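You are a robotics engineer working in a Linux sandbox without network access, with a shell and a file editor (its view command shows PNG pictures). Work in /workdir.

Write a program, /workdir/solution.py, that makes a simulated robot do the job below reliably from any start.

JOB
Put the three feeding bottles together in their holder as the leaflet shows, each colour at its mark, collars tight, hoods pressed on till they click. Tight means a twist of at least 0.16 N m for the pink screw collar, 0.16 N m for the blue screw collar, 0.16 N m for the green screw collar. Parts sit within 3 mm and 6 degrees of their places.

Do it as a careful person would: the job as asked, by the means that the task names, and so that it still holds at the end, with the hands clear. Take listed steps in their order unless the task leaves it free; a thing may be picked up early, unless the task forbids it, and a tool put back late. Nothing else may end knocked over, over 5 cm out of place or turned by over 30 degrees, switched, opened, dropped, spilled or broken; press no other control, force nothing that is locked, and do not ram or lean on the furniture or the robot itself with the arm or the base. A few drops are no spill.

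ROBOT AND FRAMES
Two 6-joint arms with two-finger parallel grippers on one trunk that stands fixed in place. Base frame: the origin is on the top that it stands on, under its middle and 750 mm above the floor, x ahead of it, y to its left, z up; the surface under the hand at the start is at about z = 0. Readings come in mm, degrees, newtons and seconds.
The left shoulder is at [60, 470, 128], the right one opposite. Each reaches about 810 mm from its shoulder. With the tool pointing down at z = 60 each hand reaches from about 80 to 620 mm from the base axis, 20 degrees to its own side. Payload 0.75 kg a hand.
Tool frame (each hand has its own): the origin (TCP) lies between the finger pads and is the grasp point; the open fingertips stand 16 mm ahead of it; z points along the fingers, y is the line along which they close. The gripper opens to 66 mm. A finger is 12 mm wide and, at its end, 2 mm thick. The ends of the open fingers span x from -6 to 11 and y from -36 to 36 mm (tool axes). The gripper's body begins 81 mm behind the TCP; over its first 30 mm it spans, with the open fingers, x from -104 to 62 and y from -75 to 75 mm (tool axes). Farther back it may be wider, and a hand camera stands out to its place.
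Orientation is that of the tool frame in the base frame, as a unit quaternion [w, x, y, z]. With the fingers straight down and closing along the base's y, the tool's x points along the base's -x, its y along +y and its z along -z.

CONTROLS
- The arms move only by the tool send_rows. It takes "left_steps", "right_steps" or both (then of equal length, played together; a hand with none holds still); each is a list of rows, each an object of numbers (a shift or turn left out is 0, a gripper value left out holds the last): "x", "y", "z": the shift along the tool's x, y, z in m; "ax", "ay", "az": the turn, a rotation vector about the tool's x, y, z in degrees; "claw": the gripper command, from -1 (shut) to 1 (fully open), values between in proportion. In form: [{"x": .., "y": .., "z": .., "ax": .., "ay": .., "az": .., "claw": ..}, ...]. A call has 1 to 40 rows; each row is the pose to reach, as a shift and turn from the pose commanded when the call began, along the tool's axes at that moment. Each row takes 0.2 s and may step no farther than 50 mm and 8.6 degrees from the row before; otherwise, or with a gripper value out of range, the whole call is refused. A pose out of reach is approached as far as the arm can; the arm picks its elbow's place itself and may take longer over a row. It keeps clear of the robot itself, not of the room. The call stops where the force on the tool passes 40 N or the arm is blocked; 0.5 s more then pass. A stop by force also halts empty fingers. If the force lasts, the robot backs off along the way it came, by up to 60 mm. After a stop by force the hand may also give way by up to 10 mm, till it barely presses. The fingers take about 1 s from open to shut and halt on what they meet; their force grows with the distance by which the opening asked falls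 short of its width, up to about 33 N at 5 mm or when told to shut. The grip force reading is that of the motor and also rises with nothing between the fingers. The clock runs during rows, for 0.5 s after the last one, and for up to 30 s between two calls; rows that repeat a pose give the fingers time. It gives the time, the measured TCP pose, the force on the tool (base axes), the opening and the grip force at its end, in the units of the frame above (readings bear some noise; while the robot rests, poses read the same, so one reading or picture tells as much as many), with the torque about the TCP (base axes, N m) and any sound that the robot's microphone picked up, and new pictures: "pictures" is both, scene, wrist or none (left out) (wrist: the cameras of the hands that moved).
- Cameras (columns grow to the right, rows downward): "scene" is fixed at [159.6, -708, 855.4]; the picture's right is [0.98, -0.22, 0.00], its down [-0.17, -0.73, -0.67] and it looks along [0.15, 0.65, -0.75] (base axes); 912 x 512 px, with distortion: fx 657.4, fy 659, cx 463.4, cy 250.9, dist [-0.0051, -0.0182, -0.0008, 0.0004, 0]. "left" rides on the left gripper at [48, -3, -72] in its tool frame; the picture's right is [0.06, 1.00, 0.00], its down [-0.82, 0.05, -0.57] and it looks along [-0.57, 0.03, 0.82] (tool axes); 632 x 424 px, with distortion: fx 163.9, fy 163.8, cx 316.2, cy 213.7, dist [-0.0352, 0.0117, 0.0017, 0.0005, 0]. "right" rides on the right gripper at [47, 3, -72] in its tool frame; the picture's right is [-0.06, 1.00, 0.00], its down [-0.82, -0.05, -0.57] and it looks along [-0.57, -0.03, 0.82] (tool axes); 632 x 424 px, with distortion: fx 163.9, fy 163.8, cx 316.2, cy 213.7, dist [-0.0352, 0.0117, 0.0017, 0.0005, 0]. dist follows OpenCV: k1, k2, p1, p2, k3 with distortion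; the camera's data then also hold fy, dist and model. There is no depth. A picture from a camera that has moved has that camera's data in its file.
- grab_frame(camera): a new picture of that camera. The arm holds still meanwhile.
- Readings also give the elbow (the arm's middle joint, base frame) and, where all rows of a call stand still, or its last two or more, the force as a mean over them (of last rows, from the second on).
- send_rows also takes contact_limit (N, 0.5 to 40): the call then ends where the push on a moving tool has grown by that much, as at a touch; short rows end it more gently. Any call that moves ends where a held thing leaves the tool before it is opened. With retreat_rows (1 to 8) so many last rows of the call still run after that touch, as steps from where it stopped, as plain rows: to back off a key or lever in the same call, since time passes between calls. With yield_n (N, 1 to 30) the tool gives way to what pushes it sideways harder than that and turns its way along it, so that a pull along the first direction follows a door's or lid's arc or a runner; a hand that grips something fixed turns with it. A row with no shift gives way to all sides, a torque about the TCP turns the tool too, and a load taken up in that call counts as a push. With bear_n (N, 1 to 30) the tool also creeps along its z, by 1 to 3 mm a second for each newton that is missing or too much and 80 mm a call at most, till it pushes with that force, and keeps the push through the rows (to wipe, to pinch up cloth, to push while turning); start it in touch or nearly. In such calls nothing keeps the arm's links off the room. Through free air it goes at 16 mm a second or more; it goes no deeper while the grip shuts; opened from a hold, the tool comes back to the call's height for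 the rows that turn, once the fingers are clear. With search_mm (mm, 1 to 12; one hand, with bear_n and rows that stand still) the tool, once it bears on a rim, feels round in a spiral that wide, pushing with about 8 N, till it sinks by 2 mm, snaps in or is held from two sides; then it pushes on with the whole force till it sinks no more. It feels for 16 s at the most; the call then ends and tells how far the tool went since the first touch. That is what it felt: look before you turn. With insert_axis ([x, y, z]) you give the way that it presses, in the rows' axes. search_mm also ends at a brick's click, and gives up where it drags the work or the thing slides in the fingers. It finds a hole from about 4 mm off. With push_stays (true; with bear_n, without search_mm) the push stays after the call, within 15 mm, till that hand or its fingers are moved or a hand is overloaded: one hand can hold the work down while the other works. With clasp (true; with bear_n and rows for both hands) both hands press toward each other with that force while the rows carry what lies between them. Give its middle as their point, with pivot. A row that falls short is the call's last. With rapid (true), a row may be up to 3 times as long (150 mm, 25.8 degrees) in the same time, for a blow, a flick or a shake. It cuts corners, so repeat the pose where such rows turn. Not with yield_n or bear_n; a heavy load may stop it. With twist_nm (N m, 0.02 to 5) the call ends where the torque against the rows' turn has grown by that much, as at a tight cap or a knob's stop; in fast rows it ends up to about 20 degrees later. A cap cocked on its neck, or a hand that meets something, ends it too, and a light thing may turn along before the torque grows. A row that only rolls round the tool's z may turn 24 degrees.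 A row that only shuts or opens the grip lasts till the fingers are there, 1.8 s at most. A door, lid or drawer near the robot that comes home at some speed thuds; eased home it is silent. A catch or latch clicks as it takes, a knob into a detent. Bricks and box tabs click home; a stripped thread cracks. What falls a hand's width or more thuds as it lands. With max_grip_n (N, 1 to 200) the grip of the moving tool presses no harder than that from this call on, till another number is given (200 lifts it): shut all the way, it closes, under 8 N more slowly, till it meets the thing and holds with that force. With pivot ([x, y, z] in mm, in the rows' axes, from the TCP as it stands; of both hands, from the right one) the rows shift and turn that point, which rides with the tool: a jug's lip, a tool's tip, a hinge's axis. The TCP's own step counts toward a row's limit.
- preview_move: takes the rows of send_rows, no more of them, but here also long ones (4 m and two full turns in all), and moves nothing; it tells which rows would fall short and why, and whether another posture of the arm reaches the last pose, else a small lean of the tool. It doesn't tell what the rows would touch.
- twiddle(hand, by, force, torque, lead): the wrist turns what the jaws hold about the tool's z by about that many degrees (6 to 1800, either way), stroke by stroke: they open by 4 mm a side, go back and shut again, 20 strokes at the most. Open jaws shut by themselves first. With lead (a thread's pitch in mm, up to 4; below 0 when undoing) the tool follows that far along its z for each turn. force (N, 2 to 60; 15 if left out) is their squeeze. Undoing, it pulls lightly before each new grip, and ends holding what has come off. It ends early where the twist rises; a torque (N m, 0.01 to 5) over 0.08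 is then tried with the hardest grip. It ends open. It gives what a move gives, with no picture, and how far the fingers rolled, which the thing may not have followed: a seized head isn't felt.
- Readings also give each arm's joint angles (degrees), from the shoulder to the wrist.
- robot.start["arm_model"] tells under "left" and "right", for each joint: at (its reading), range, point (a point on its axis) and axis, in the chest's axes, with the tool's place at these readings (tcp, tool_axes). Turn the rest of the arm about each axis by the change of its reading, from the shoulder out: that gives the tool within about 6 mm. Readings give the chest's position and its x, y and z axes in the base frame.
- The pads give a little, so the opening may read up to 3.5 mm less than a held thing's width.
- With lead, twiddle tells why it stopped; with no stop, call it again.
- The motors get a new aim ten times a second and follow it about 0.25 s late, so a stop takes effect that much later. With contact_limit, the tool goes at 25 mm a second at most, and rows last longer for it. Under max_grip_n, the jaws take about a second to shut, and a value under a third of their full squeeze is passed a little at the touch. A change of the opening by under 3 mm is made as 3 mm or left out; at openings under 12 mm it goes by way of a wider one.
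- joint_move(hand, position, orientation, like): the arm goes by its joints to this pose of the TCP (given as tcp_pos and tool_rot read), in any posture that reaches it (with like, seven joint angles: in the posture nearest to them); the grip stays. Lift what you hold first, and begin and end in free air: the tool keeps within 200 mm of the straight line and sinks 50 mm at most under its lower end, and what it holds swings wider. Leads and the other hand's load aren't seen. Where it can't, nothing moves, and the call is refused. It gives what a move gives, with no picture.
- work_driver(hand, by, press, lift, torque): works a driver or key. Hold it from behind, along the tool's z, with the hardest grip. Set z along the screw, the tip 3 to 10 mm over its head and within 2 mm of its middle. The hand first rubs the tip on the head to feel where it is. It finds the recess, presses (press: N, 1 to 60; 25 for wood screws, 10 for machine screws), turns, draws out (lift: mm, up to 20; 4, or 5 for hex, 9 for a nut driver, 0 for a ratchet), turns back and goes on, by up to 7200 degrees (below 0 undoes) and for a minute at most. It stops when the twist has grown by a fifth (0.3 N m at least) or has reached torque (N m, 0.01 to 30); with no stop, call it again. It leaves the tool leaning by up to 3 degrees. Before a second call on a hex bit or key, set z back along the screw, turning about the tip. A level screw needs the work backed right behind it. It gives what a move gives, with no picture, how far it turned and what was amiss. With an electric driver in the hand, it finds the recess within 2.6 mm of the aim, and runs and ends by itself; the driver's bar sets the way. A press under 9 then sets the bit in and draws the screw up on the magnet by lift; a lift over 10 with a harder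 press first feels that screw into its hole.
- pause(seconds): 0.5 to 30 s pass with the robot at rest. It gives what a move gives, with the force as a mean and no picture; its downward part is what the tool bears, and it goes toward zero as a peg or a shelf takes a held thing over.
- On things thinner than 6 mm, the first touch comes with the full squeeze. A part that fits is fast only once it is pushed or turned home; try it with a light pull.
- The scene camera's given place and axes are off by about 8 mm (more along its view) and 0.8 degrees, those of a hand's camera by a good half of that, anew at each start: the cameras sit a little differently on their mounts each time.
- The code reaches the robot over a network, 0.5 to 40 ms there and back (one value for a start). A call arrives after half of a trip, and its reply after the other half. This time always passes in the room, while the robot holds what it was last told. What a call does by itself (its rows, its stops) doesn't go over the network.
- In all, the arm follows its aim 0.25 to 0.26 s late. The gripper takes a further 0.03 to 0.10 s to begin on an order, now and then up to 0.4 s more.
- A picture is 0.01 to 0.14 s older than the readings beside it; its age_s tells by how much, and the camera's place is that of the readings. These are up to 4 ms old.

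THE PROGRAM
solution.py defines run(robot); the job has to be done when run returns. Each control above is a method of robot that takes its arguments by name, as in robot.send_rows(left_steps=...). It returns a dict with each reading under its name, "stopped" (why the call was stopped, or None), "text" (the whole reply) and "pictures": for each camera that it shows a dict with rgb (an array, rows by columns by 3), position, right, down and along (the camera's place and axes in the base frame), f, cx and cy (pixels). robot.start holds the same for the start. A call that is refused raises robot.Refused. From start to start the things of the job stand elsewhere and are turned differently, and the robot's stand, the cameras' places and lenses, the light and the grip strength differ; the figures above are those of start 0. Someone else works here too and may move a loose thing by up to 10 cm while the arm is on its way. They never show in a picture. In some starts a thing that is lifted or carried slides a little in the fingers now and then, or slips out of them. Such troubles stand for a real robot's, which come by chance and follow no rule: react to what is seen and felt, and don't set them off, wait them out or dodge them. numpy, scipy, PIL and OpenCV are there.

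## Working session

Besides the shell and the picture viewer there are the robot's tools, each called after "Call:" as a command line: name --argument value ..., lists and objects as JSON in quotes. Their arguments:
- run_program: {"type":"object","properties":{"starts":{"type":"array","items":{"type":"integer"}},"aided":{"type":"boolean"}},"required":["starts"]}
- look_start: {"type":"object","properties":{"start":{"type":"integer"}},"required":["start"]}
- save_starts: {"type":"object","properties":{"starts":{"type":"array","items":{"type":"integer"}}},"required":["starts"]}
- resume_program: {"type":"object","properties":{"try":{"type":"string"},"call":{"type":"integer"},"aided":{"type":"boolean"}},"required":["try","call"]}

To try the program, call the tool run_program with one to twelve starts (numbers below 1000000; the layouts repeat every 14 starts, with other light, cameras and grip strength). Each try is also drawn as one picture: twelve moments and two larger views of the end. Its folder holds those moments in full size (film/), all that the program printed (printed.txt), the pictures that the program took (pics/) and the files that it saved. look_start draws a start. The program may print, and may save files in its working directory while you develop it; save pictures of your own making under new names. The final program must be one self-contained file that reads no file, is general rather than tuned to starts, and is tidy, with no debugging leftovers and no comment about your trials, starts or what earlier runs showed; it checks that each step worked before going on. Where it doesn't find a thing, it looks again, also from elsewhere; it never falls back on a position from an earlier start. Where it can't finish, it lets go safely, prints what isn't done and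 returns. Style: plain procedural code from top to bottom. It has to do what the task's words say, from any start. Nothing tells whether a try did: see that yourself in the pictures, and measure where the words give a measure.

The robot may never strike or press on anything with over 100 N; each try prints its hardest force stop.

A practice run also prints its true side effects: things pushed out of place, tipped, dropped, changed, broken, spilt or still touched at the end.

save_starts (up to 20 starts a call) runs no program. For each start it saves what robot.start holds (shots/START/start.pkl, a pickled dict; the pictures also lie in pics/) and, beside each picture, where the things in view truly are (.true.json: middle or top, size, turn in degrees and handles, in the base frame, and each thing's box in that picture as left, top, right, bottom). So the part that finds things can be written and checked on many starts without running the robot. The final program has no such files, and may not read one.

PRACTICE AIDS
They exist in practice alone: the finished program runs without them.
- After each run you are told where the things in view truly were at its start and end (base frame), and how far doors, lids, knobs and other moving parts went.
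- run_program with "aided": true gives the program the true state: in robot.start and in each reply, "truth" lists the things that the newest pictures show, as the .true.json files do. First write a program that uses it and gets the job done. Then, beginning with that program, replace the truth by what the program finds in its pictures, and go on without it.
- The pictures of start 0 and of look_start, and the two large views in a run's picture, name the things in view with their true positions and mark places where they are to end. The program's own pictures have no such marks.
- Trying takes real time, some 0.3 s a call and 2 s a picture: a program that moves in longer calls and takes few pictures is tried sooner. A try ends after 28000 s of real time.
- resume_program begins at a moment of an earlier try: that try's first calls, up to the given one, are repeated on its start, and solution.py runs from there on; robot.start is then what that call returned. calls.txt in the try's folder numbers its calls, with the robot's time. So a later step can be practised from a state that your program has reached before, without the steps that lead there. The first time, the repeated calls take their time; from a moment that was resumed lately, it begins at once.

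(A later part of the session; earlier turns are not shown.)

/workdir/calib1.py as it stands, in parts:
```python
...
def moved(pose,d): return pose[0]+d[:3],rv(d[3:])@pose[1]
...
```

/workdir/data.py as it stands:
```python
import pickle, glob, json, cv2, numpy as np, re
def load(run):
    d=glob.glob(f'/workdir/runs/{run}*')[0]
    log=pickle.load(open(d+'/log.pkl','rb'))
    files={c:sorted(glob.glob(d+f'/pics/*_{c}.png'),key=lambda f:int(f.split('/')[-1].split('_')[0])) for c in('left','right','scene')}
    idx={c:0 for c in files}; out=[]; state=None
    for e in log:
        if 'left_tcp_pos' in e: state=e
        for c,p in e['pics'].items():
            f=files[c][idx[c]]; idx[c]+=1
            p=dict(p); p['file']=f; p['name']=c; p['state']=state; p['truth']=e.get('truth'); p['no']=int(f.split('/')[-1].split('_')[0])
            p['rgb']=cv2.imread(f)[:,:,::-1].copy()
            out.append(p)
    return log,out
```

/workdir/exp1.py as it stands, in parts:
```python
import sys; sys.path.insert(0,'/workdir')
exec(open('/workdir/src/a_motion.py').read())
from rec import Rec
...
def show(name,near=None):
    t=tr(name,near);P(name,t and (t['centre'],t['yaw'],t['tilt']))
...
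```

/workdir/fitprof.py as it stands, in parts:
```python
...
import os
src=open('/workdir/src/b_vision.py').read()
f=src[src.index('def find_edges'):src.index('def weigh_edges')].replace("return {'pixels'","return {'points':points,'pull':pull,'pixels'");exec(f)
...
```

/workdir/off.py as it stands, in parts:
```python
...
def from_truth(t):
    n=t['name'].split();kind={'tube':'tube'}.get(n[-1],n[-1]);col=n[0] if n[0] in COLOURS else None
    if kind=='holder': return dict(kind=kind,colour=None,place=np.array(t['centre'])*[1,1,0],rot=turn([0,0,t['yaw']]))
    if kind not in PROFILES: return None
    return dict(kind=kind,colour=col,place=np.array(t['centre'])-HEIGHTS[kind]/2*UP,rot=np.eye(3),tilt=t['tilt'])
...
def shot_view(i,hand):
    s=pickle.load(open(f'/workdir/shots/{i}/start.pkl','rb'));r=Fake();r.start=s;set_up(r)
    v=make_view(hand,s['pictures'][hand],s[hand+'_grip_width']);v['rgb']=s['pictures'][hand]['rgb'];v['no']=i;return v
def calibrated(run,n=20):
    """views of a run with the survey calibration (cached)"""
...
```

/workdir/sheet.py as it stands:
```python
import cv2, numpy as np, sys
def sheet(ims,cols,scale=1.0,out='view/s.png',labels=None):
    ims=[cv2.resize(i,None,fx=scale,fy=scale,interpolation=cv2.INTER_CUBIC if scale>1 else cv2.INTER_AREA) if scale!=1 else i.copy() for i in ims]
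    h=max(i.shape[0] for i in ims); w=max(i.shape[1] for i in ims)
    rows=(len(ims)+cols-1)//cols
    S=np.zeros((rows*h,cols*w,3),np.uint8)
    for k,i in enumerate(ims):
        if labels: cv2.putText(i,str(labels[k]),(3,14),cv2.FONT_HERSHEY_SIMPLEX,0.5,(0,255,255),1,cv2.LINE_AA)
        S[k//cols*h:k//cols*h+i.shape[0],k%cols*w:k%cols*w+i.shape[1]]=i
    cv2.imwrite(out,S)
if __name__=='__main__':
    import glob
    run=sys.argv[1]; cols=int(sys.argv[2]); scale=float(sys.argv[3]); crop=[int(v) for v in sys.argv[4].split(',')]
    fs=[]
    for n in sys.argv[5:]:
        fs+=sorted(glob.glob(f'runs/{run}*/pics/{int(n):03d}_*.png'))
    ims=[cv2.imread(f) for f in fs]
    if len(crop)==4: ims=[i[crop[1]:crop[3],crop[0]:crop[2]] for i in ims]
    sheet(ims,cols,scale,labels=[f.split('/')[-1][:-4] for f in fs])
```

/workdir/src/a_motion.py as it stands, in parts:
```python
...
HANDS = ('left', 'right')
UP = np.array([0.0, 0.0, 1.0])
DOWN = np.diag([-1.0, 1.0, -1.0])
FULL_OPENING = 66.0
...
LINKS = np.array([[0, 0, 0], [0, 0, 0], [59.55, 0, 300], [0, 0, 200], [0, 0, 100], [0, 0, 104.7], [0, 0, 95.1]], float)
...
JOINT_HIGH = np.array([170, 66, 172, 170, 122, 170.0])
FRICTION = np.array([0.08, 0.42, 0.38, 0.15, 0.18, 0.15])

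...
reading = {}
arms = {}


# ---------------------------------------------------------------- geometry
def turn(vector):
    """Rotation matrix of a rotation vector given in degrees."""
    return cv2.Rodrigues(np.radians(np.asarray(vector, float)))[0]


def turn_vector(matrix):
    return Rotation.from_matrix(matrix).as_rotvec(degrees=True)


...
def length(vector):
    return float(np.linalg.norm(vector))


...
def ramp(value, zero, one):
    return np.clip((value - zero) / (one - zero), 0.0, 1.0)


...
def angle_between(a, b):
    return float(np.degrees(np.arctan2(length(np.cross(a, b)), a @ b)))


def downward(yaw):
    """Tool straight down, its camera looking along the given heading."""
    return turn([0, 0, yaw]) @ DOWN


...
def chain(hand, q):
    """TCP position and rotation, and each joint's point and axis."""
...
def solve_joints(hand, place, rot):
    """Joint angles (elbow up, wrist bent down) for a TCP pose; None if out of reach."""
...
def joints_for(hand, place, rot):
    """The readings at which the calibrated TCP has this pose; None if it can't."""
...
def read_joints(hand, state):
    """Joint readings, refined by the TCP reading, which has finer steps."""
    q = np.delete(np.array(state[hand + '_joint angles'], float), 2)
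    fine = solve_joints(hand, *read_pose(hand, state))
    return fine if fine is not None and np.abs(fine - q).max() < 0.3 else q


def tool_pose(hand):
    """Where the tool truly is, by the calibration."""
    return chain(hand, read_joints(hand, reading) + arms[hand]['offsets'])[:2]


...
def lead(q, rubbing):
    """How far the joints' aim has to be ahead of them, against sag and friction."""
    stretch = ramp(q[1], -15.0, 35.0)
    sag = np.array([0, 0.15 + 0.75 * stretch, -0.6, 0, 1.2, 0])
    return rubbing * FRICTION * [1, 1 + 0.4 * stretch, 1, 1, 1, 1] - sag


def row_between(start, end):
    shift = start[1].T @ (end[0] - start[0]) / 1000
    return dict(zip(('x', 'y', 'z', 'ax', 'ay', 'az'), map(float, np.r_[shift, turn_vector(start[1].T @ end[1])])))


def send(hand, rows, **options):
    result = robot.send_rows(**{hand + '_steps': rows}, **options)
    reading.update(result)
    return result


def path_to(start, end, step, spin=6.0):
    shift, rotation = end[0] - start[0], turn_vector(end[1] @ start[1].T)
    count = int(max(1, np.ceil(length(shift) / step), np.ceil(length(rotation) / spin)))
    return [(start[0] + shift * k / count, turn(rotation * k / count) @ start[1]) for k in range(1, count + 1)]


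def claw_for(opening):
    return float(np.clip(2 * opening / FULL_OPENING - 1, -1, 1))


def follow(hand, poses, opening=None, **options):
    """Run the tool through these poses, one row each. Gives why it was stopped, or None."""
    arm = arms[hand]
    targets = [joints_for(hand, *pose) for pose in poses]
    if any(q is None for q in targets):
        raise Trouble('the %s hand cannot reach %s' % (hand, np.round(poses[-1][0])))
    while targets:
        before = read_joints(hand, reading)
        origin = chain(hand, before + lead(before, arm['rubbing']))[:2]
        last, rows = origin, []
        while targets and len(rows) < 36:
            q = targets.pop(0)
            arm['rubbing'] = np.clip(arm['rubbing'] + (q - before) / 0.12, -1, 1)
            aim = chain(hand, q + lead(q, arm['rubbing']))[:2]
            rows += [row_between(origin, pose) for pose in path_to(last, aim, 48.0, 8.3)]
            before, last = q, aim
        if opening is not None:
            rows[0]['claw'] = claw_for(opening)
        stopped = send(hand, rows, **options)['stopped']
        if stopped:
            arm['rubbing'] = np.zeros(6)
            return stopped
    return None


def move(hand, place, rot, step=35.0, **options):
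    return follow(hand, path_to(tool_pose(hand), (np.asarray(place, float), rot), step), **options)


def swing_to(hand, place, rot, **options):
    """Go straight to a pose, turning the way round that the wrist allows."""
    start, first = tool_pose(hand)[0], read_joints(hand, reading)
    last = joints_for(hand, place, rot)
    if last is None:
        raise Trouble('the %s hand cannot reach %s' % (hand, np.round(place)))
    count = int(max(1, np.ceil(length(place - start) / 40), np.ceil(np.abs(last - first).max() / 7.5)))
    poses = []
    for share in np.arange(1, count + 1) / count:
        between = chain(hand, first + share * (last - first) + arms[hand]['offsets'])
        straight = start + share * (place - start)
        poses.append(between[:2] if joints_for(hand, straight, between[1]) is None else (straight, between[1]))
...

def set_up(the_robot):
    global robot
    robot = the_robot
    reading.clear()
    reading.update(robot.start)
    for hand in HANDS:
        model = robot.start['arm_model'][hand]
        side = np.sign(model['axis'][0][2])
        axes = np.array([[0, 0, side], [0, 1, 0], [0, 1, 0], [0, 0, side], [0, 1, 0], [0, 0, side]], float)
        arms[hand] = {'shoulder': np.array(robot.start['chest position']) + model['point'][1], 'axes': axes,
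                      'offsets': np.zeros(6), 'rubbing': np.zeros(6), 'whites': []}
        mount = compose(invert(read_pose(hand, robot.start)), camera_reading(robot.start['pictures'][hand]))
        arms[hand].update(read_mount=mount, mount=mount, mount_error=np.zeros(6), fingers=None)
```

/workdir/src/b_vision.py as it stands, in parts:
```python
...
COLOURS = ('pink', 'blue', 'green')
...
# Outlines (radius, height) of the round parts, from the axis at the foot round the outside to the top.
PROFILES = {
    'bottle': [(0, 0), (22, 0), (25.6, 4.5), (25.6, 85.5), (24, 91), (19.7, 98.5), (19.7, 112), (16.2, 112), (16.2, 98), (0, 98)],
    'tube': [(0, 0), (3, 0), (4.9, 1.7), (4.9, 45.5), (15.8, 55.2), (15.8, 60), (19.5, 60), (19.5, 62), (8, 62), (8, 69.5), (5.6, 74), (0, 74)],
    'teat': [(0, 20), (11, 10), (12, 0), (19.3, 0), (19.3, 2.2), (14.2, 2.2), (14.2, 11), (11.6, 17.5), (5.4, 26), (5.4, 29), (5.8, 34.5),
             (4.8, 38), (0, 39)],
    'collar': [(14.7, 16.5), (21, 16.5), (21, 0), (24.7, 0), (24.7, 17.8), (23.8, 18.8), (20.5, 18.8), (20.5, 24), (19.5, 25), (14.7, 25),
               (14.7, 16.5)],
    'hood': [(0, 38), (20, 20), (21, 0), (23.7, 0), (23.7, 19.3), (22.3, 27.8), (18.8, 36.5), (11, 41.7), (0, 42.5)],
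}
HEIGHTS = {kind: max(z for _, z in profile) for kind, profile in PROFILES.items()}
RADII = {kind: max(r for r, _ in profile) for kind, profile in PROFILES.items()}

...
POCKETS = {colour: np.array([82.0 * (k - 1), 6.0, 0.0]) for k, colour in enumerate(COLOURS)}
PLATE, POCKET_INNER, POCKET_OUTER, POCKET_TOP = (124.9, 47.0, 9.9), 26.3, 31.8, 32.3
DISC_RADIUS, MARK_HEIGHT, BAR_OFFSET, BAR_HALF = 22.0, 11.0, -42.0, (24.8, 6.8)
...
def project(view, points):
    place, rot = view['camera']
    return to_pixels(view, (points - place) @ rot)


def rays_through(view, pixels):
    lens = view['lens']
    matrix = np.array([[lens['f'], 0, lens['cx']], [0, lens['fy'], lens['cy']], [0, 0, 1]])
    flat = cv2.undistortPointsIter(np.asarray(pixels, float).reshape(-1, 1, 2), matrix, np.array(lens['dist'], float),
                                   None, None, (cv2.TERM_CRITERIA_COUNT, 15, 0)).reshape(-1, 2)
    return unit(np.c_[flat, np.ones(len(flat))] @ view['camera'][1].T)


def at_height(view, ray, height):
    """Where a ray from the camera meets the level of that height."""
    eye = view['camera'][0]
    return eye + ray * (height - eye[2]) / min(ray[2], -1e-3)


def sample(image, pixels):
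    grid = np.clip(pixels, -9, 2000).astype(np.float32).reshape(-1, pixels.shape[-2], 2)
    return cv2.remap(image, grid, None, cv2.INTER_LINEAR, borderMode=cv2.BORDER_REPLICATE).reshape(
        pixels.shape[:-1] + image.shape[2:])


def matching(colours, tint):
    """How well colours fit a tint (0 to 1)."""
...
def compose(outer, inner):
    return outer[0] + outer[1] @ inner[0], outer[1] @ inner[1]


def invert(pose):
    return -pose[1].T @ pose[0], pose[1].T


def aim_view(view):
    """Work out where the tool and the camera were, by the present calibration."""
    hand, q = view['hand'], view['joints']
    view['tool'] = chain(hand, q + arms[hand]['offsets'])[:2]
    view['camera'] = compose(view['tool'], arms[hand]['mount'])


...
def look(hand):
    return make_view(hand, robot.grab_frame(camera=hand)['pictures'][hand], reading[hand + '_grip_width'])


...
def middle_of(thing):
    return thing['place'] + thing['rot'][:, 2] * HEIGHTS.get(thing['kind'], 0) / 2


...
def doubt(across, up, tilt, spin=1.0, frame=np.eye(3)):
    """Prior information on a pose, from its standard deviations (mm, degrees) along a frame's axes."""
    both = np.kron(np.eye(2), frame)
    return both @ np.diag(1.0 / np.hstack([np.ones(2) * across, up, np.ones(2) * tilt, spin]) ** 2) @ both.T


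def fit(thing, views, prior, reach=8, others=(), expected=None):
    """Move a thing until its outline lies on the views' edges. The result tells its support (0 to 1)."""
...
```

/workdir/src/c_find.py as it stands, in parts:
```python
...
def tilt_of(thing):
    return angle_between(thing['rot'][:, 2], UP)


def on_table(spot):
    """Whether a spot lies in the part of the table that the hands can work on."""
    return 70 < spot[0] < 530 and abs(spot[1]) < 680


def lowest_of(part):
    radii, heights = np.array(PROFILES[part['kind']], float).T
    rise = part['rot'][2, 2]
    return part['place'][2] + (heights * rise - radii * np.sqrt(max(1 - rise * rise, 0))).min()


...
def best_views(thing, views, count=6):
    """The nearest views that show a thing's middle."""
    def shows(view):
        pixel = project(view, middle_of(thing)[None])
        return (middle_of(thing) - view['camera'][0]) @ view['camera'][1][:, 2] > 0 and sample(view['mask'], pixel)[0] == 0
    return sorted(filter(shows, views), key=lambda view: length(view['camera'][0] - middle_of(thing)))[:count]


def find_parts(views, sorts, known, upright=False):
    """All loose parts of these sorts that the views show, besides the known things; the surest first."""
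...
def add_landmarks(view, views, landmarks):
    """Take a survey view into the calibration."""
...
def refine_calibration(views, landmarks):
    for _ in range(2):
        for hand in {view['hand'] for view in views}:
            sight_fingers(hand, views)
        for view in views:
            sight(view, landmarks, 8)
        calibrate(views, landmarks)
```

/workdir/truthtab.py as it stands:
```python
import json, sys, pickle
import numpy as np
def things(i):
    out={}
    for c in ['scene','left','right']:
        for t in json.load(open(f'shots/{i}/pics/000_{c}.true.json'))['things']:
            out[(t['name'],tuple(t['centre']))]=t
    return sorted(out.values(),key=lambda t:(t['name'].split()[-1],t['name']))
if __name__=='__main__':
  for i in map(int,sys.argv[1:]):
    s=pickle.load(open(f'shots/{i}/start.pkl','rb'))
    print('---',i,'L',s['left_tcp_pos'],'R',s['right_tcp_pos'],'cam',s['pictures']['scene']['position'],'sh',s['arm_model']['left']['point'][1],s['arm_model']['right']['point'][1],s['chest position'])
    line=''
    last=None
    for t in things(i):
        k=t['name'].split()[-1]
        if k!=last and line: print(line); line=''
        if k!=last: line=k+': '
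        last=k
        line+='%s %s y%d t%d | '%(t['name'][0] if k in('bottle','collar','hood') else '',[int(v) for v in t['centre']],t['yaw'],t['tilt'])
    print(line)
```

```bash
cd /workdir; python3 - <<'E'
s=open('src/b_vision.py').read()
a=s.index('PROFILES = {');b=s.index('HEIGHTS = ')
s=s[:a]+'''PROFILES = {
    'bottle': [(0, 0), (21, 0), (25.6, 4.5), (25.6, 87), (24, 91), (19.9, 99), (19.9, 112), (16.3, 112), (16.3, 98), (0, 98)],
    'tube': [(0, 0), (2.5, 0), (4.9, 1.7), (4.9, 45.5), (15.8, 55.1), (15.8, 60.1), (19.5, 60.1), (19.5, 62), (8, 62), (8, 69), (5.6, 74),
             (0, 74)],
    'teat': [(0, 20), (11, 10), (12, 0), (19.4, 0), (19.4, 2), (14.4, 2), (14.4, 12), (12, 16.7), (5.3, 25.8), (5.3, 29), (5.7, 34.5),
             (5, 37.5), (0, 39)],
    'collar': [(16, 16.5), (21.2, 16.5), (21.2, 0), (24.9, 0), (24.9, 17.8), (23.8, 18.8), (20.1, 18.8), (20.1, 24.4), (19.5, 25.1),
               (14.6, 25.1), (16, 16.5)],
    'hood': [(0, 38), (20, 20), (21, 0), (23.6, 0), (23.6, 18.7), (22.4, 27.6), (18.8, 36.6), (11.1, 41.8), (0, 42.5)],
}
'''+s[b:]
s=s.replace('''def aim_view(view):''','''def moved_by(pose, thing):
    """A thing given in a frame, seen from the frame in which that one has this pose."""
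    place, rot = compose(pose, (thing['place'], thing['rot']))
    return dict(thing, place=place, rot=rot)


def aim_view(view):''')
open('src/b_vision.py','w').write(s)

s=open('src/a_motion.py').read()
a=s.index('def follow(');b=s.index('def set_up')
s=s[:a]+'''def follow(hand, poses, opening=None, **options):
    """Run the tool through these poses, one row each. Tells whether a touch that was felt for ended it."""
    arm = arms[hand]
    targets = [joints_for(hand, *pose) for pose in poses]
    if any(q is None for q in targets):
        raise Trouble('the %s hand cannot reach %s' % (hand, np.round(poses[-1][0])))
    while targets:
        before = read_joints(hand, reading)
        origin = chain(hand, before + lead(before, arm['rubbing']))[:2]
        last, rows = origin, []
        while targets and len(rows) < 34:
            q = targets.pop(0)
            arm['rubbing'] = np.clip(arm['rubbing'] + (q - before) / 0.12, -1, 1)
            aim = chain(hand, q + lead(q, arm['rubbing']))[:2]
            rows += [row_between(origin, pose) for pose in path_to(last, aim, 48.0, 8.3)]
            before, last = q, aim
        if opening is not None:
            rows[0]['claw'] = claw_for(opening)
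        stopped = send(hand, rows, **options)['stopped']
        if arm['held'] and reading[hand + '_grip_width'] < 0.6 * arm['held']['width']:
            raise Trouble('the %s has slipped out of the %s hand' % (arm['held']['kind'], hand))
        if stopped and not options:
            raise Trouble('the %s hand was %s' % (hand, stopped))
        if stopped:
            return True
    return False


def move(hand, place, rot, step=35.0, **options):
    return follow(hand, path_to(tool_pose(hand), (np.asarray(place, float), rot), step), **options)


def swing_path(hand, start, end):
    """The straight way between two poses, turning the way round that the wrist allows."""
    first, last = (solve_joints(hand, *pose) for pose in (start, end))
    if first is None or joints_for(hand, *end) is None:
        raise Trouble('the %s hand cannot reach %s' % (hand, np.round(end[0])))
    count = int(max(1, np.ceil(length(end[0] - start[0]) / 40), np.ceil(np.abs(last - first).max() / 7.5)))
    poses = []
    for share in np.arange(1, count + 1) / count:
        between = chain(hand, first + share * (last - first))
        straight = start[0] + share * (end[0] - start[0])
        poses.append(between[:2] if joints_for(hand, straight, between[1]) is None else (straight, between[1]))
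    return poses


def swing_to(hand, place, rot, **options):
    follow(hand, swing_path(hand, tool_pose(hand), (place, rot)), **options)


def settle(hand, place, rot, within=0.8, tries=4):
    """Correct the tool's pose until it is within so many mm and degrees of the aim."""
    for _ in range(tries):
        now = tool_pose(hand)
        if length((now[0] - place) * [1, 1, 0.6]) < within and length(turn_vector(now[1] @ rot.T)) < within:
            return
        move(hand, place, rot)


def grip(hand, opening, force=200):
    send(hand, [{'claw': claw_for(opening)}], max_grip_n=force)
    return reading[hand + '_grip_width']


class Trouble(Exception):
    pass


'''+s[b:]
s=s.replace("'whites': []}","'whites': [], 'held': None}")
s=s.replace("FRICTION = np.array([0.08, 0.42, 0.38, 0.15, 0.18, 0.15])","FRICTION = np.array([0.07, 0.33, 0.3, 0.12, 0.15, 0.12])")
s=s.replace('''    global robot
    robot = the_robot
    reading.clear()''','''    global robot
    robot = the_robot
    scene.update(holder=None, loose=[], stacks={colour: [] for colour in COLOURS}, holes=[], mats=None, area=None)
    reading.clear()''').replace("arms = {}\n","arms = {}\nscene = {}\n")
open('src/a_motion.py','w').write(s)
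E
cat > src/d_survey.py <<'E'


# ---------------------------------------------------------------- the survey

# Where a hand looks, on its own side: the spot's y, then heading, lean and height of each look.
STATIONS = [(130, [(0, 0, 225), (-70, 0, 215), (-140, 0, 235), (-50, 22, 205), (20, -15, 205), (80, 0, 225), (130, 18, 215)]),
            (310, [(90, 0, 230), (-20, 0, 230)]),
            (470, [(-70, 0, 235), (10, 0, 235), (100, 0, 235), (160, 0, 235)])]
POST_TOP, POST_HOLE = 46.0, 4.3
CELL, MAP_CORNER = 4.0, np.array([0.0, -720.0])
SURE = 0.6


def side_of(hand):
    return np.sign(arms[hand]['shoulder'][1])


def looking_at(hand, spot, heading, lean, height):
    """The tool pose at that height from which the camera has a spot in full view."""
    rot = turn([0, 0, heading]) @ turn([0, -lean, 0]) @ DOWN
    way, eye = rot @ [-0.3, 0, 1], rot @ arms[hand]['mount'][0]
    return spot - way * (spot[2] - height - eye[2]) / way[2] - eye, rot


def parking(hand):
    return np.array([270.0, 270 * side_of(hand), 240]), downward(-30 * side_of(hand))


def survey_station(hand, station, views, landmarks):
    y, looks = station
    for heading, lean, height in looks:
        pose = looking_at(hand, np.array([280, y * side_of(hand), 10.0]), heading * side_of(hand), lean, height)
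        if joints_for(hand, *pose) is not None:
            swing_to(hand, *pose, opening=FULL_OPENING)
            add_landmarks(look(hand), views, landmarks)


def note_holes(view):
    """Note the dark holes ringed with white that a view shows: the posts for the vent tubes."""
    value = view['image'][..., 1]
    dark = (value < 0.5 * cv2.dilate(value, np.ones((13, 13), np.uint8))) & (view['mask'] == 0)
    boxes, middles = cv2.connectedComponentsWithStats(dark.astype(np.uint8))[2:]
    ring = np.array([turn([0, 0, angle])[0] for angle in range(0, 360, 24)])
    for box, middle in zip(boxes[1:], middles[1:]):
        spot = at_height(view, rays_through(view, middle)[0], POST_TOP)
        if 6 <= box[4] < 400 and on_table(spot) and length(spot - view['camera'][0]) < 330:
            size = box[2:4] / np.ptp(project(view, spot + ring * POST_HOLE), axis=0)
            if np.abs(size - 1).max() < 0.4 and matching(sample(view['image'], project(view, spot + ring * 8)), 'white').min() > 0.5:
                same = [hole for hole in scene['holes'] if length(hole[0] - spot) < 6]
                same[0].append(spot) if same else scene['holes'].append([spot])


def map_mats(views):
    """Map the white mats on which the parts lie, and note the area that the job's things take up."""
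    grid = np.stack(np.meshgrid(*(np.arange(n) * CELL + low for n, low in zip((150, 360), MAP_CORNER)), [MAT], indexing='ij'), -1)[:, :, 0]
    white, seen = np.zeros(grid.shape[:2]), np.ones(grid.shape[:2])
    for view in views:
        offsets, pixels = grid - view['camera'][0], project(view, grid)
        shown = (sample(view['mask'], pixels) == 0) & (offsets @ view['camera'][1][:, 2] > 50) & (np.linalg.norm(offsets, axis=2) < 430)
        colours = sample(view['image'], pixels)
        white, seen = white + shown * matching(colours, 'white') * ramp(colours.min(2), 0.45, 0.6), seen + shown
    spots = np.array([middle_of(part)[:2] for part in scene['loose']])
    low, high = scene['area'] = spots.min(0) - 60, spots.max(0) + 60
    off_holder = np.any(np.abs((grid - scene['holder']['place']) @ scene['holder']['rot'])[..., :2] > np.array(PLATE[:2]) + 10, axis=2)
    patches = (white > 0.45 * seen) & off_holder & np.all((grid[..., :2] > low) & (grid[..., :2] < high), axis=2)
    patches = cv2.morphologyEx(patches.astype(np.uint8), cv2.MORPH_OPEN, np.ones((3, 3)))
    scene['mats'] = np.zeros(patches.shape, np.uint8)
    for outline in cv2.findContours(patches, cv2.RETR_EXTERNAL, cv2.CHAIN_APPROX_SIMPLE)[0]:
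        if cv2.contourArea(outline) * CELL ** 2 > 100 ** 2:
            cv2.fillConvexPoly(scene['mats'], cv2.convexHull(outline), 1)
    inside, outside = (cv2.distanceTransform(mask, cv2.DIST_L2, 5) for mask in (scene['mats'], 1 - scene['mats']))
    scene['mats'] = np.clip(inside - outside, -99, 99) * CELL


def into_mat(points):
    """How far points lie inside a mat's edge; below 0 outside."""
    cells = np.clip(np.round((points[..., :2] - MAP_CORNER) / CELL).astype(int), 0, np.array(scene['mats'].shape) - 1)
    return scene['mats'][cells[..., 0], cells[..., 1]]


def fitted_parts():
    return [part for stack in scene['stacks'].values() for part in stack]


def all_things():
    return [scene['holder']] + fitted_parts() + scene['loose']


def without(things, thing):
    return [other for other in things if other is not thing]


def sort_of(part):
    return part['kind'], part['colour']


def lacking(sort):
    """How many parts of a sort are unaccounted for."""
    present = fitted_parts() + scene['loose'] + [arm['held'] for arm in arms.values() if arm['held']]
    return (1 if sort[1] else len(COLOURS)) - sum(sort_of(part) == sort for part in present)


def take_stock(views, least=SURE):
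    """Add those of the lacking parts that the views show."""
    known = [thing for thing in all_things() if thing]
    for part in find_parts(views, [sort for sort in SORTS if lacking(sort)], known):
        if part['score'] > least and lacking(sort_of(part)) and all(length(middle_of(part) - middle_of(other)) > 20 for other in known):
            scene['loose'].append(dict(part, moves=0))


def survey():
    """Look over the table with both hands, calibrate the arms on what they see, and take stock."""
    views, landmarks = [], []
    for hand, other, stations in (('left', 'right', STATIONS), ('right', 'left', STATIONS[:1])):
        swing_to(other, *parking(other))
        for station in stations:
            survey_station(hand, station, views, landmarks)
    refine_calibration(views, landmarks)
    scene['holder'] = next((thing for thing in landmarks if thing['kind'] == 'holder'), None)
    if not scene['holder']:
        raise Trouble('the holder is not to be seen')
    take_stock(views)
    landmarks = [scene['holder']] + [part for part in scene['loose'] if tilt_of(part) < 5 and abs(part['place'][2] - MAT) < 3]
    refine_calibration(views, landmarks)
    scene['holder'] = landmarks[0]
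    for part in scene['loose']:
        part.update(fit(part, best_views(part, views), doubt(3, 3, 4), 4, without(all_things(), part)))
    for view in views:
        note_holes(view)
    map_mats(views)
E
cat > src/e_plan.py <<'E'


# ---------------------------------------------------------------- room for the hand

# Each solid as upright cylinders: radius, bottom, top.
SOLIDS = {'bottle': [(25.7, 0, 95), (20, 95, 112)], 'tube': [(5, 0, 48), (12, 48, 54), (19.5, 54, 62), (8, 62, 74)],
          'teat': [(19.4, 0, 2), (14.5, 2, 18), (6, 18, 39)], 'collar': [(24.9, 0, 25)], 'hood': [(23.7, 0, 42.5)],
          'post': [(10.5, 0, POST_TOP)], 'pocket': [(POCKET_OUTER, 0, POCKET_TOP), (55, 0, MARK_HEIGHT)],
          'base': [(106, 0, 24), (68, 0, 175)], 'trunk': [(50, 0, 900)]}
# The finger rail, the camera and the bracket behind it, by two corners in the tool's frame.
HAND_BOXES = [((-22, -75, -97), (22, 75, -73)), ((40, -10, -88), (58, 10, -68)), ((-104, -28, -135), (-55, 28, -92))]
ARM_RADIUS = 40.0
# The spot between the pads that takes a part, in the tool's frame.
PAD = np.array([2.3, 0.0, 12.0])
# For each kind: the height on it that the fingertips stay above, its width there, and the squeeze (N).
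GRIPS = {'bottle': (100.0, 39.8, 20), 'tube': (64.0, 16.0, 15), 'teat': (4.5, 28.8, 4), 'collar': (4.5, 49.8, 20), 'hood': (5.0, 47.2, 12)}
STEM_GRIP = (36.0, 9.8, 15)
FINGER_ROOM, HOVER = 13.0, 55.0


@functools.lru_cache(None)
def hand_points(opening):
    """Points all over the hand, in the tool's frame."""
    points = []
    for z in (16, 11, 5, -2, -10, -20, -32, -45, -59, -73):
        half, thick = min(5.1 + 0.36 * (16 - z), 27), min(1 + 0.47 * (16 - z), 24)
        points += [(PAD[0] + x, side * (opening / 2 + y), z) for side in (-1, 1) for x in np.linspace(-half, half, 5) for y in (0, thick)]
    for low, high in HAND_BOXES:
        points += itertools.product(*(np.linspace(a, b, int((b - a) / 18) + 2) for a, b in zip(low, high)))
    return np.array(points)


def part_points(part):
    """Points round the rims of a part."""
    ring = np.array([turn([0, 0, angle])[0] for angle in range(0, 360, 30)])
    rims = [ring * radius + height * UP for radius, bottom, top in SOLIDS[part['kind']] for height in np.linspace(bottom, top, 3)]
    return part['place'] + np.vstack(rims) @ part['rot'].T


def upright(kind, place):
    return {'kind': kind, 'colour': None, 'place': np.asarray(place, float), 'rot': np.eye(3)}


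def pocket_of(colour):
    return scene['holder']['place'] + scene['holder']['rot'] @ POCKETS[colour]


def obstacles(besides=None):
    """Everything that stands on the table."""
    posts = [upright('post', np.mean(hole, axis=0) * [1, 1, 0]) for hole in scene['holes'] if len(hole) > 1]
    return without(fitted_parts() + scene['loose'], besides) + posts + [upright('pocket', pocket_of(colour)) for colour in COLOURS]


def robot_solids():
    return [upright('base', arm['shoulder'] * [1, 1, 0]) for arm in arms.values()] + [upright('trunk', [-20, 0, 0])]


def gaps(points, things):
    """How far each point is from the nearest of the things; below 0 inside."""
    nearest = np.full(len(points), 999.0)
    for thing in things:
        local = (points - thing['place']) @ thing['rot']
        across = np.hypot(local[:, 0], local[:, 1])
        for radius, bottom, top in SOLIDS[thing['kind']]:
            out, over = across - radius, np.maximum(bottom - local[:, 2], local[:, 2] - top)
            nearest = np.minimum(nearest, np.where((out > 0) & (over > 0), np.hypot(out, over), np.maximum(out, over)))
    return nearest


def backed_off(pose, distance=HOVER):
    return pose[0] - pose[1][:, 2] * distance, pose[1]


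def raised(pose, height):
    return pose[0] + height * UP, pose[1]


def stretch_of(hand, places, ways):
    """The cost of how far the arm has to stretch, for TCP places and the fingers' directions."""
    wrists = places - ways * (LINKS[5, 2] + LINKS[6, 2])
    return np.maximum(np.linalg.norm(wrists - arms[hand]['shoulder'], axis=-1) - 535, 0) ** 2 / 600


def hardship(hand, pose, opening, things, rise):
    """How awkward it is for the hand to come to a pose and leave it: stretched, cramped, or out over unknown ground."""
    way = [pose, backed_off(pose, 20), backed_off(pose), raised(pose, 20), raised(pose, rise)]
    q = joints_for(hand, *pose)
    if q is None or abs(q[5]) > 160 or joints_for(hand, *way[2]) is None or joints_for(hand, *way[4]) is None:
        return np.inf
    body = hand_points(opening) @ pose[1].T
    joints = chain(hand, q + arms[hand]['offsets'])[2]
    forearm = np.vstack([np.linspace(joints[2], joints[4], 8), np.linspace(joints[4], backed_off(pose, 100 + ARM_RADIUS)[0], 3)])
    points = np.vstack([body + place for place, _ in way] + [forearm])
    thickness = np.r_[np.zeros(len(points) - len(forearm)), np.full(len(forearm), ARM_RADIUS)]
    gap = (gaps(points, things) - thickness).min()
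    ground = points[:, 2] - thickness - MAT * (into_mat(points) > -2)
    gap = min(gap, (ground + np.where(np.linalg.norm(points - pose[0], axis=1) < 35 + opening / 2, 10, -5)).min())
    if gap < 2.5 or ground.min() < 1.5:
        return np.inf
    low, high = scene['area']
    beyond = max(0, (body + pose[0] - np.r_[high, 999])[:, :2].max(), low[1] - (body + pose[0])[:, 1].min())
    twist = (q[3] / 70) ** 4 + (q[5] / 190) ** 4 + max(0, 30 - q[4]) ** 2 / 150 + abs(q[5] - read_joints(hand, reading)[5]) / 700
    return max(0, 12 - gap) ** 2 / 12 + 6 / gap + (beyond / 20) ** 2 + twist + stretch_of(hand, pose[0], pose[1][:, 2])


def best_of(hand, options, things, rise=HOVER):
    """The cheapest of the options: each has a tool pose, an opening and a cost of its own. None if none will do."""
    best = None
    spot = options[0]['pose'][0]
    things = [thing for thing in things + robot_solids() if length((thing['place'] - spot)[:2]) < 330]
    for option in options:
        option['least'] = option['cost'] + stretch_of(hand, option['pose'][0], option['pose'][1][:, 2])
    for option in sorted(options, key=lambda option: option['least']):
        if option['least'] > (best['total'] - 0.2 if best else 60):
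            break
        awkward = hardship(hand, option['pose'], option['opening'], things, rise)
        if option['cost'] + awkward < (best['total'] if best else np.inf):
            best = dict(option, hand=hand, hardship=awkward, total=option['cost'] + awkward)
    return best


def levelled(part):
    """The same part, turned about its axis so that its y is level."""
    axis = part['rot'][:, 2]
    return dict(part, rot=turn([0, 0, np.degrees(np.arctan2(axis[1], axis[0]))]) @ turn([0, tilt_of(part), 0]))


def tool_for(part, held, spin=0.0):
    """The tool pose at which a held part has the given pose, turned about its own axis by the spin."""
    return compose((part['place'], part['rot'] @ turn([0, 0, spin])), invert((held['place'], held['rot'])))


def slant_cost(rot):
    return (angle_between(rot[:, 2], -UP) / 30) ** 2 + (rot[2, 1] / 0.4) ** 2


def plan_grasp(hand, part, to_fit):
    """The best way to take a part: so that it can be fitted, or else only to lay it elsewhere."""
    tilt, options = tilt_of(part), []
    widest = min(62, (16 if to_fit else 32) + tilt) if to_fit or part['kind'] in ('bottle', 'tube', 'teat') else 32 + tilt
    holds = [(GRIPS[part['kind']], angle) for angle in range(0, int(widest) + 1, 6 if widest < 70 else 12)]
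    if part['kind'] == 'tube' and not to_fit and tilt > 45:
        holds = [(STEM_GRIP, angle) for angle in range(45, 136, 10)]
    level = levelled(part)
    for (lowest, width, squeeze), angle in holds:
        for signed in {angle, -angle}:
            rot = turn([0, signed, 0]) @ DOWN
            height = lowest + 4 * abs(rot[2, 2]) + 5.5 * abs(rot[0, 2]) if width > STEM_GRIP[1] else lowest - 4
            held = dict(part, place=PAD - rot[:, 2] * height, rot=rot, width=width, squeeze=squeeze)
            for spin in range(0, 360, 12):
                pose = tool_for(level, held, spin)
                cost = slant_cost(pose[1]) + (max(0, angle - (0 if to_fit else max(0, tilt - 45) + 45 * (tilt > 45))) / 28) ** 2
                options.append({'pose': pose, 'held': held, 'opening': min(width + FINGER_ROOM, FULL_OPENING), 'cost': cost})
    return best_of(hand, options, obstacles(part))


def plan_release(hand, target, rise):
    """The best tool pose for setting the held part down as the target stands."""
    held = arms[hand]['held']
    poses = [tool_for(target, held, spin) for spin in range(0, 360, 8)]
    opening = min(held['width'] + FINGER_ROOM, FULL_OPENING)
    return best_of(hand, [{'pose': pose, 'opening': opening, 'cost': slant_cost(pose[1])} for pose in poses], obstacles(), rise)


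def plan_resting_place(hand):
    """A free, flat spot for the held part from where the left hand can take it on; the part as it will lie there."""
    held = arms[hand]['held']
    in_hand = angle_between(held['rot'][:, 2], -UP)
    tilt = RESTING_TILTS['tube'][1] if held['kind'] == 'tube' else 0 if in_hand < 66 else 90
    radius = RADII[held['kind']] if tilt == 0 else HEIGHTS[held['kind']] / 2 + 10
    low, high = scene['area']
    spots = np.array(list(itertools.product(np.arange(100, high[0] - 60, 8), np.arange(low[1] + 40, high[1] - 40, 8), [MAT + 3])))
    room, inside = gaps(spots, obstacles() + robot_solids()) - radius, into_mat(spots)
    costs = np.maximum(0, 45 - room) ** 2 / 200 + np.where(inside > 0, np.maximum(0, radius + 4 - inside) / 6, 2.5)
    costs += sum(stretch_of(each, spots + 20 * UP, -UP) for each in {hand, 'left'}) + np.linalg.norm(spots - tool_pose(hand)[0], axis=1) / 400
    costs += np.maximum(0, 230 - np.linalg.norm((spots - arms['left']['shoulder'])[:, :2], axis=1)) / 20
    costs[(room < 12) | ((inside > -radius - 8) & ((inside < 0.8 * radius) | (inside < 0) & (np.abs(spots[:, 1]) > 90)))] = np.inf
    costs[(inside < 0) & ((np.abs(spots[:, 1]) > 90) | (spots[:, 0] > 330))] = np.inf
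    plans = []
    while costs.min() < 40 and (len(plans) < 3 or costs.min() < min(plan[0] for plan in plans) - 4):
        k = costs.argmin()
        for heading in range(0, 360, 45 if tilt else 360):
            part = dict(held, place=np.zeros(3), rot=turn([0, 0, heading]) @ turn([0, tilt, 0]))
            part['place'] = (spots[k] - middle_of(part)) * [1, 1, 0] + (MAT * (inside[k] > 0) - lowest_of(part)) * UP
            release = plan_release(hand, part, HOVER)
            onward = release and plan_grasp('left', part, True)
            if onward:
                plans.append((costs[k] + release['total'] + onward['total'], len(plans), part))
        costs[np.linalg.norm(spots - spots[k], axis=1) < 30] = np.inf
    if not plans:
        raise Trouble('there is no free spot for the %s' % held['kind'])
    return min(plans)[2]


def within_reach(hand, pose):
    """The pose, lowered as far as it takes for the arm to reach it with ease."""
    for _ in range(30):
        if joints_for(hand, *raised(pose, 12)) is not None:
            break
        pose = raised(pose, -5)
    return pose


def travel(hand, place, rot, opening=None):
    """Go to a pose over the top of all that is on the way. Loose things get a wide berth, as they may have been moved."""
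    start, held = tool_pose(hand), arms[hand]['held']
    body = np.vstack([hand_points(FULL_OPENING)] + ([part_points(held)] if held else []))
    far = length((place - start[0])[:2]) > 60
    points = np.vstack([np.r_[spot[:2], 0] + body @ turned.T for spot, turned in [start] + swing_path(hand, start, (place, rot))])
    height = 70 - points[:, 2].min() if far else 0
    for thing in obstacles():
        rims = part_points(thing)
        berth = np.ptp(rims[:, :2], axis=0).max() / 2 + (100 if far and 'moves' in thing else 20)
        near = np.linalg.norm((points - rims.mean(0))[:, :2], axis=1) < berth
        if near.any():
            height = max(height, rims[:, 2].max() + (22 if far else 10) - points[near, 2].min())
    over_start, over_end = (raised(pose, max(0, height - pose[0][2])) for pose in (start, (place, rot)))
    over_start, over_end = (max(within_reach(hand, over), pose, key=lambda each: each[0][2])
                            for over, pose in ((over_start, start), (over_end, (place, rot))))
    if over_start[0][2] > start[0][2] + 4:
        move(hand, *over_start)
    across = swing_path(hand, tool_pose(hand), over_end)
    follow(hand, [within_reach(hand, raised(pose, max(0, height - pose[0][2]))) for pose in across[:-1]] + across[-1:], opening)
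    if over_end[0][2] > place[2] + 1:
        move(hand, place, rot, 30)
E
sed -i '1i import functools\nimport itertools\n' src/a_motion.py
cat > tplan.py <<'E'
exec(open('/workdir/off.py').read())
import truthtab
def load_truth(i):
    shot_view(i,'left')
    for t in truthtab.things(i):
        th=from_truth(t)
        if th is None: continue
        if th['kind']=='holder': scene['holder']=th;continue
        if t['tilt']>5:
            th['rot']=turn([0,0,LY.get((i,int(t['centre'][0])),0)])@turn([0,t['tilt'],0]);th['place']=np.array(t['centre'])-th['rot'][:,2]*HEIGHTS[th['kind']]/2
        scene['loose'].append(dict(th,moves=0))
if __name__=='__main__':
  for run in sys.argv[1:]:
    V,lm=calibrated(run);scene['holder']=lm[0];scene['loose']=[dict(p,moves=0) for p in pickle.load(open(f'cache/{run}_parts.pkl','rb'))]
    for h in HANDS: arms[h]['held']=None
    for v in V[2:20]: note_holes(v)
    map_mats(V[2:20]);print(run,[(np.mean(h,0).round(),len(h)) for h in scene['holes']],scene['area'])
    SE={'bottle':11,'tube':63,'teat':125,'collar':115,'hood':130}
    for kind in SE:
        for c in COLOURS:
            t=time.time()
            ps=[p for p in scene['loose'] if p['kind']==kind and p['colour'] in(None,c)]
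            gs=[(plan_grasp('left',p,True),p) for p in ps];g,p=min(gs,key=lambda g:g[0]['total'] if g[0] else 999)
            d=lambda g:g and 'a%.0f tilt%.0f q%s h%.1f T%.1f'%(angle_between(g.get('held',{'rot':DOWN})['rot'][:,2],-UP),angle_between(g['pose'][1][:,2],-UP),joints_for(g['hand'],*g['pose'])[3:].round(),g['hardship'],g['total'])
            print(kind,middle_of(p).round(),'t%.0f'%tilt_of(p),d(g),end=' ')
            scene['loose']=without(scene['loose'],p)
            if not g or g['hardship']>3:
                g=min(filter(None,[plan_grasp(h,p,False) for h in HANDS]),key=lambda g:g['total']);arms[g['hand']]['held']=g['held']
                p=plan_resting_place(g['hand']);arms[g['hand']]['held']=None;print('\n     via',g['hand'],d(g),'->',middle_of(p).round(),p['rot'][:,2],end=' ');g=plan_grasp('left',p,True);print(d(g),end=' ')
            arms['left']['held']=g['held'];tg=dict(upright(kind,pocket_of(c)+SE[kind]*UP),colour=c);r=plan_release('left',tg,70);arms['left']['held']=None
            scene['stacks'][c].append(tg);print('| rel',d(r),'%.1fs'%(time.time()-t))
E
timeout 500 python3 tplan.py 012_start2 012_start11
```

```text
012_start2 [(array([239., 529.,  46.]), 4), (array([238., 454.,  46.]), 5), (array([237., 378.,  46.]), 5)] (array([ 123.75, -277.46]), array([466.46, 587.56]))
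bottle [357. 452.  65.] t0 a0 tilt0 q[ -5.  67. -72.] h0.2 T0.2 | rel a0 tilt0 q[  -5.   67. -101.] h0.2 T0.2 0.1s
bottle [357. 378.  65.] t0 a0 tilt0 q[ -5.  67. -49.] h0.1 T0.1 | rel a0 tilt0 q[ -5.  69. -54.] h0.2 T0.2 0.1s
bottle [358. 528.  66.] t0 a0 tilt0 q[ -5.  67. -56.] h0.2 T0.2 | rel a0 tilt0 q[ -5.  75. -41.] h0.2 T0.2 0.1s
tube [260. 413.  46.] t1 a0 tilt1 q[ -5.  61. -77.] h0.2 T0.2 | rel a0 tilt0 q[ -5.  70. -77.] h6.9 T6.9 2.1s
tube [184. 409.  46.] t1 a0 tilt1 q[ -5.  67. -32.] h0.3 T0.3 | rel a0 tilt0 q[ -5.  72. -78.] h6.9 T6.9 2.0s
tube [236. 310.  19.] t66 a60 tilt53 q[ -68.   60. -112.] h8.1 T19.7 
     via left a75 tilt14 q[ -2.  30. -57.] h1.5 T2.0 -> [340. 459.  22.] [-0.   -0.97  0.26] a36 tilt39 q[-39.  70. -38.] h0.4 T3.7 | rel a0 tilt36 q[ 21.  33. -42.] h6.5 T8.0 6.7s
teat [232.  -7.  27.] t0 a0 tilt0 q[ -5.  67. -75.] h0.5 T0.5 | rel a0 tilt0 q[ -5.  71. -77.] h5.7 T5.7 0.6s
teat [210. -84.  26.] t0 a12 tilt12 q[-4. 59. -4.] h0.6 T1.0 | rel a0 tilt12 q[  8.  69. -81.] h5.4 T5.6 0.3s
teat [ 210. -217.   24.] t16 None 
     via right a12 tilt4 q[  3.  44. -37.] h0.4 T0.6 -> [220. -29.  28.] [0. 0. 1.] a0 tilt0 q[ -5.  71. -83.] h0.5 T0.5 | rel a0 tilt0 q[ -5.  78. -81.] h5.7 T5.7 1.7s
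collar [ 317. -167.   22.] t1 None 
     via right a0 tilt1 q[-2. 57. -4.] h0.4 T0.4 -> [220. -29.  21.] [0. 0. 1.] a0 tilt0 q[ -5.  71. -83.] h0.5 T0.5 | rel a0 tilt0 q[ -5.  69. -77.] h0.6 T0.6 1.6s
collar [316. -18.  22.] t0 a6 tilt6 q[-4. 66. -0.] h0.6 T0.6 | rel a0 tilt6 q[  1.  69. -75.] h0.6 T0.6 0.2s
collar [316. -92.  21.] t1 a12 tilt12 q[-4. 72. -1.] h4.9 T5.3 
     via right a0 tilt1 q[ 0. 63. 13.] h0.4 T0.4 -> [220. -29.  21.] [0. 0. 1.] a0 tilt0 q[ -5.  71. -83.] h0.5 T0.5 | rel a0 tilt0 q[ -5.  76. -81.] h0.6 T0.6 2.1s
hood [405. -91.  29.] t0 None 
     via right a6 tilt6 q[ -7.  72. -78.] h0.7 T0.8 -> [220. -29.  29.] [0. 0. 1.] a0 tilt0 q[ -5.  71. -83.] h0.4 T0.4 | rel a0 tilt0 q[ -5.  72. -77.] h5.0 T5.0 2.3s
hood [ 406. -166.   29.] t1 None 
     via right a0 tilt1 q[ -2.  63. -99.] h0.7 T0.7 -> [220. -29.  29.] [0. 0. 1.] a0 tilt0 q[ -5.  71. -83.] h0.4 T0.4 | rel a0 tilt0 q[ -5.  74. -78.] h5.0 T5.0 2.1s
hood [405. -17.  29.] t1 a12 tilt11 q[-5. 66. -1.] h2.2 T2.6 | rel a0 tilt12 q[  7.  74. -73.] h5.0 T5.2 0.2s
012_start11 [(array([255., 372.,  46.]), 6), (array([255., 447.,  46.]), 5), (array([255., 522.,  46.]), 3)] (array([ 100.16, -256.46]), array([450.13, 581.58]))
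bottle [343. 450.  63.] t1 a0 tilt1 q[  3.  70. -92.] h0.2 T0.2 | rel a0 tilt0 q[  3.  71. -99.] h0.2 T0.2 0.2s
bottle [375. 372.  63.] t1 a0 tilt1 q[   3.   71. -109.] h0.2 T0.2 | rel a0 tilt0 q[  3.  71. -58.] h0.2 T0.2 0.2s
bottle [375. 522.  63.] t1 a0 tilt1 q[  3.  72. -71.] h0.2 T0.2 | rel a0 tilt0 q[  3.  75. -51.] h0.2 T0.2 0.2s
tube [253. 489.  46.] t2 a0 tilt2 q[  3.  66. -85.] h0.2 T0.2 | rel a0 tilt0 q[  3.  74. -75.] h6.9 T6.9 0.9s
tube [160. 351.  14.] t75 a36 tilt39 q[-29.  68. -30.] h0.6 T3.9 | rel a0 tilt36 q[ 29.  37. -44.] h6.5 T8.0 1.0s
tube [212. 466.  21.] t73 None 
     via left a75 tilt2 q[  3.  50. -12.] h0.5 T0.5 -> [356. 464.  22.] [-0.   -0.97  0.26] a36 tilt39 q[-32.  73. -42.] h0.3 T3.7 | rel a0 tilt36 q[ 19.  32. -27.] h6.5 T8.0 6.6s
teat [236. -14.  28.] t1 a0 tilt1 q[  3.  73. -95.] h0.5 T0.5 | rel a0 tilt0 q[  3.  74. -75.] h5.7 T5.7 0.5s
teat [ 190. -103.   27.] t0 a12 tilt12 q[  5.  65. -11.] h1.1 T1.5 | rel a0 tilt12 q[ 15.  70. -77.] h5.4 T5.6 0.2s
teat [ 227. -165.   27.] t0 None 
     via right a0 tilt0 q[-1. 53.  7.] h0.4 T0.4 -> [212. -32.  28.] [0. 0. 1.] a0 tilt0 q[  3.  74. -72.] h0.5 T0.5 | rel a0 tilt0 q[  3.  79. -75.] h5.7 T5.7 2.0s
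collar [ 308. -187.   22.] t0 None 
     via right a0 tilt0 q[ -1.  55. -95.] h0.6 T0.6 -> [204. -32.  21.] [0. 0. 1.] a0 tilt0 q[  3.  74. -72.] h0.5 T0.5 | rel a0 tilt0 q[  3.  72. -75.] h0.6 T0.6 2.0s
collar [301. -42.  22.] t1 a12 tilt12 q[ 10.  65. -36.] h0.5 T0.8 | rel a0 tilt12 q[ 15.  69. -77.] h0.6 T0.8 0.3s
collar [ 296. -116.   22.] t1 None 
     via right a0 tilt1 q[-1. 61.  8.] h0.4 T0.4 -> [212. -32.  21.] [0. 0. 1.] a0 tilt0 q[  3.  74. -72.] h0.5 T0.5 | rel a0 tilt0 q[  3.  77. -75.] h0.6 T0.6 2.0s
hood [ 385. -122.   29.] t1 None 
     via right a0 tilt1 q[ -1.  66. -87.] h0.8 T0.8 -> [212. -32.  29.] [0. 0. 1.] a0 tilt0 q[  3.  74. -72.] h0.4 T0.4 | rel a0 tilt0 q[  3.  75. -75.] h5.1 T5.1 2.2s
hood [ 380. -196.   29.] t2 None 
     via right a0 tilt2 q[ -3.  59. -55.] h0.6 T0.6 -> [212. -32.  29.] [0. 0. 1.] a0 tilt0 q[  3.  74. -72.] h0.4 T0.4 | rel a0 tilt0 q[  3.  76. -74.] h5.1 T5.1 2.1s
hood [390. -47.  29.] t1 a12 tilt13 q[ 4. 71. -7.] h3.7 T4.1 
     via right a6 tilt7 q[  -7.   72. -115.] h0.7 T0.8 -> [212. -32.  29.] [0. 0. 1.] a0 tilt0 q[  3.  74. -72.] h0.4 T0.4 | rel a0 tilt0 q[  3.  80. -75.] h5.1 T5.1 2.3s
```

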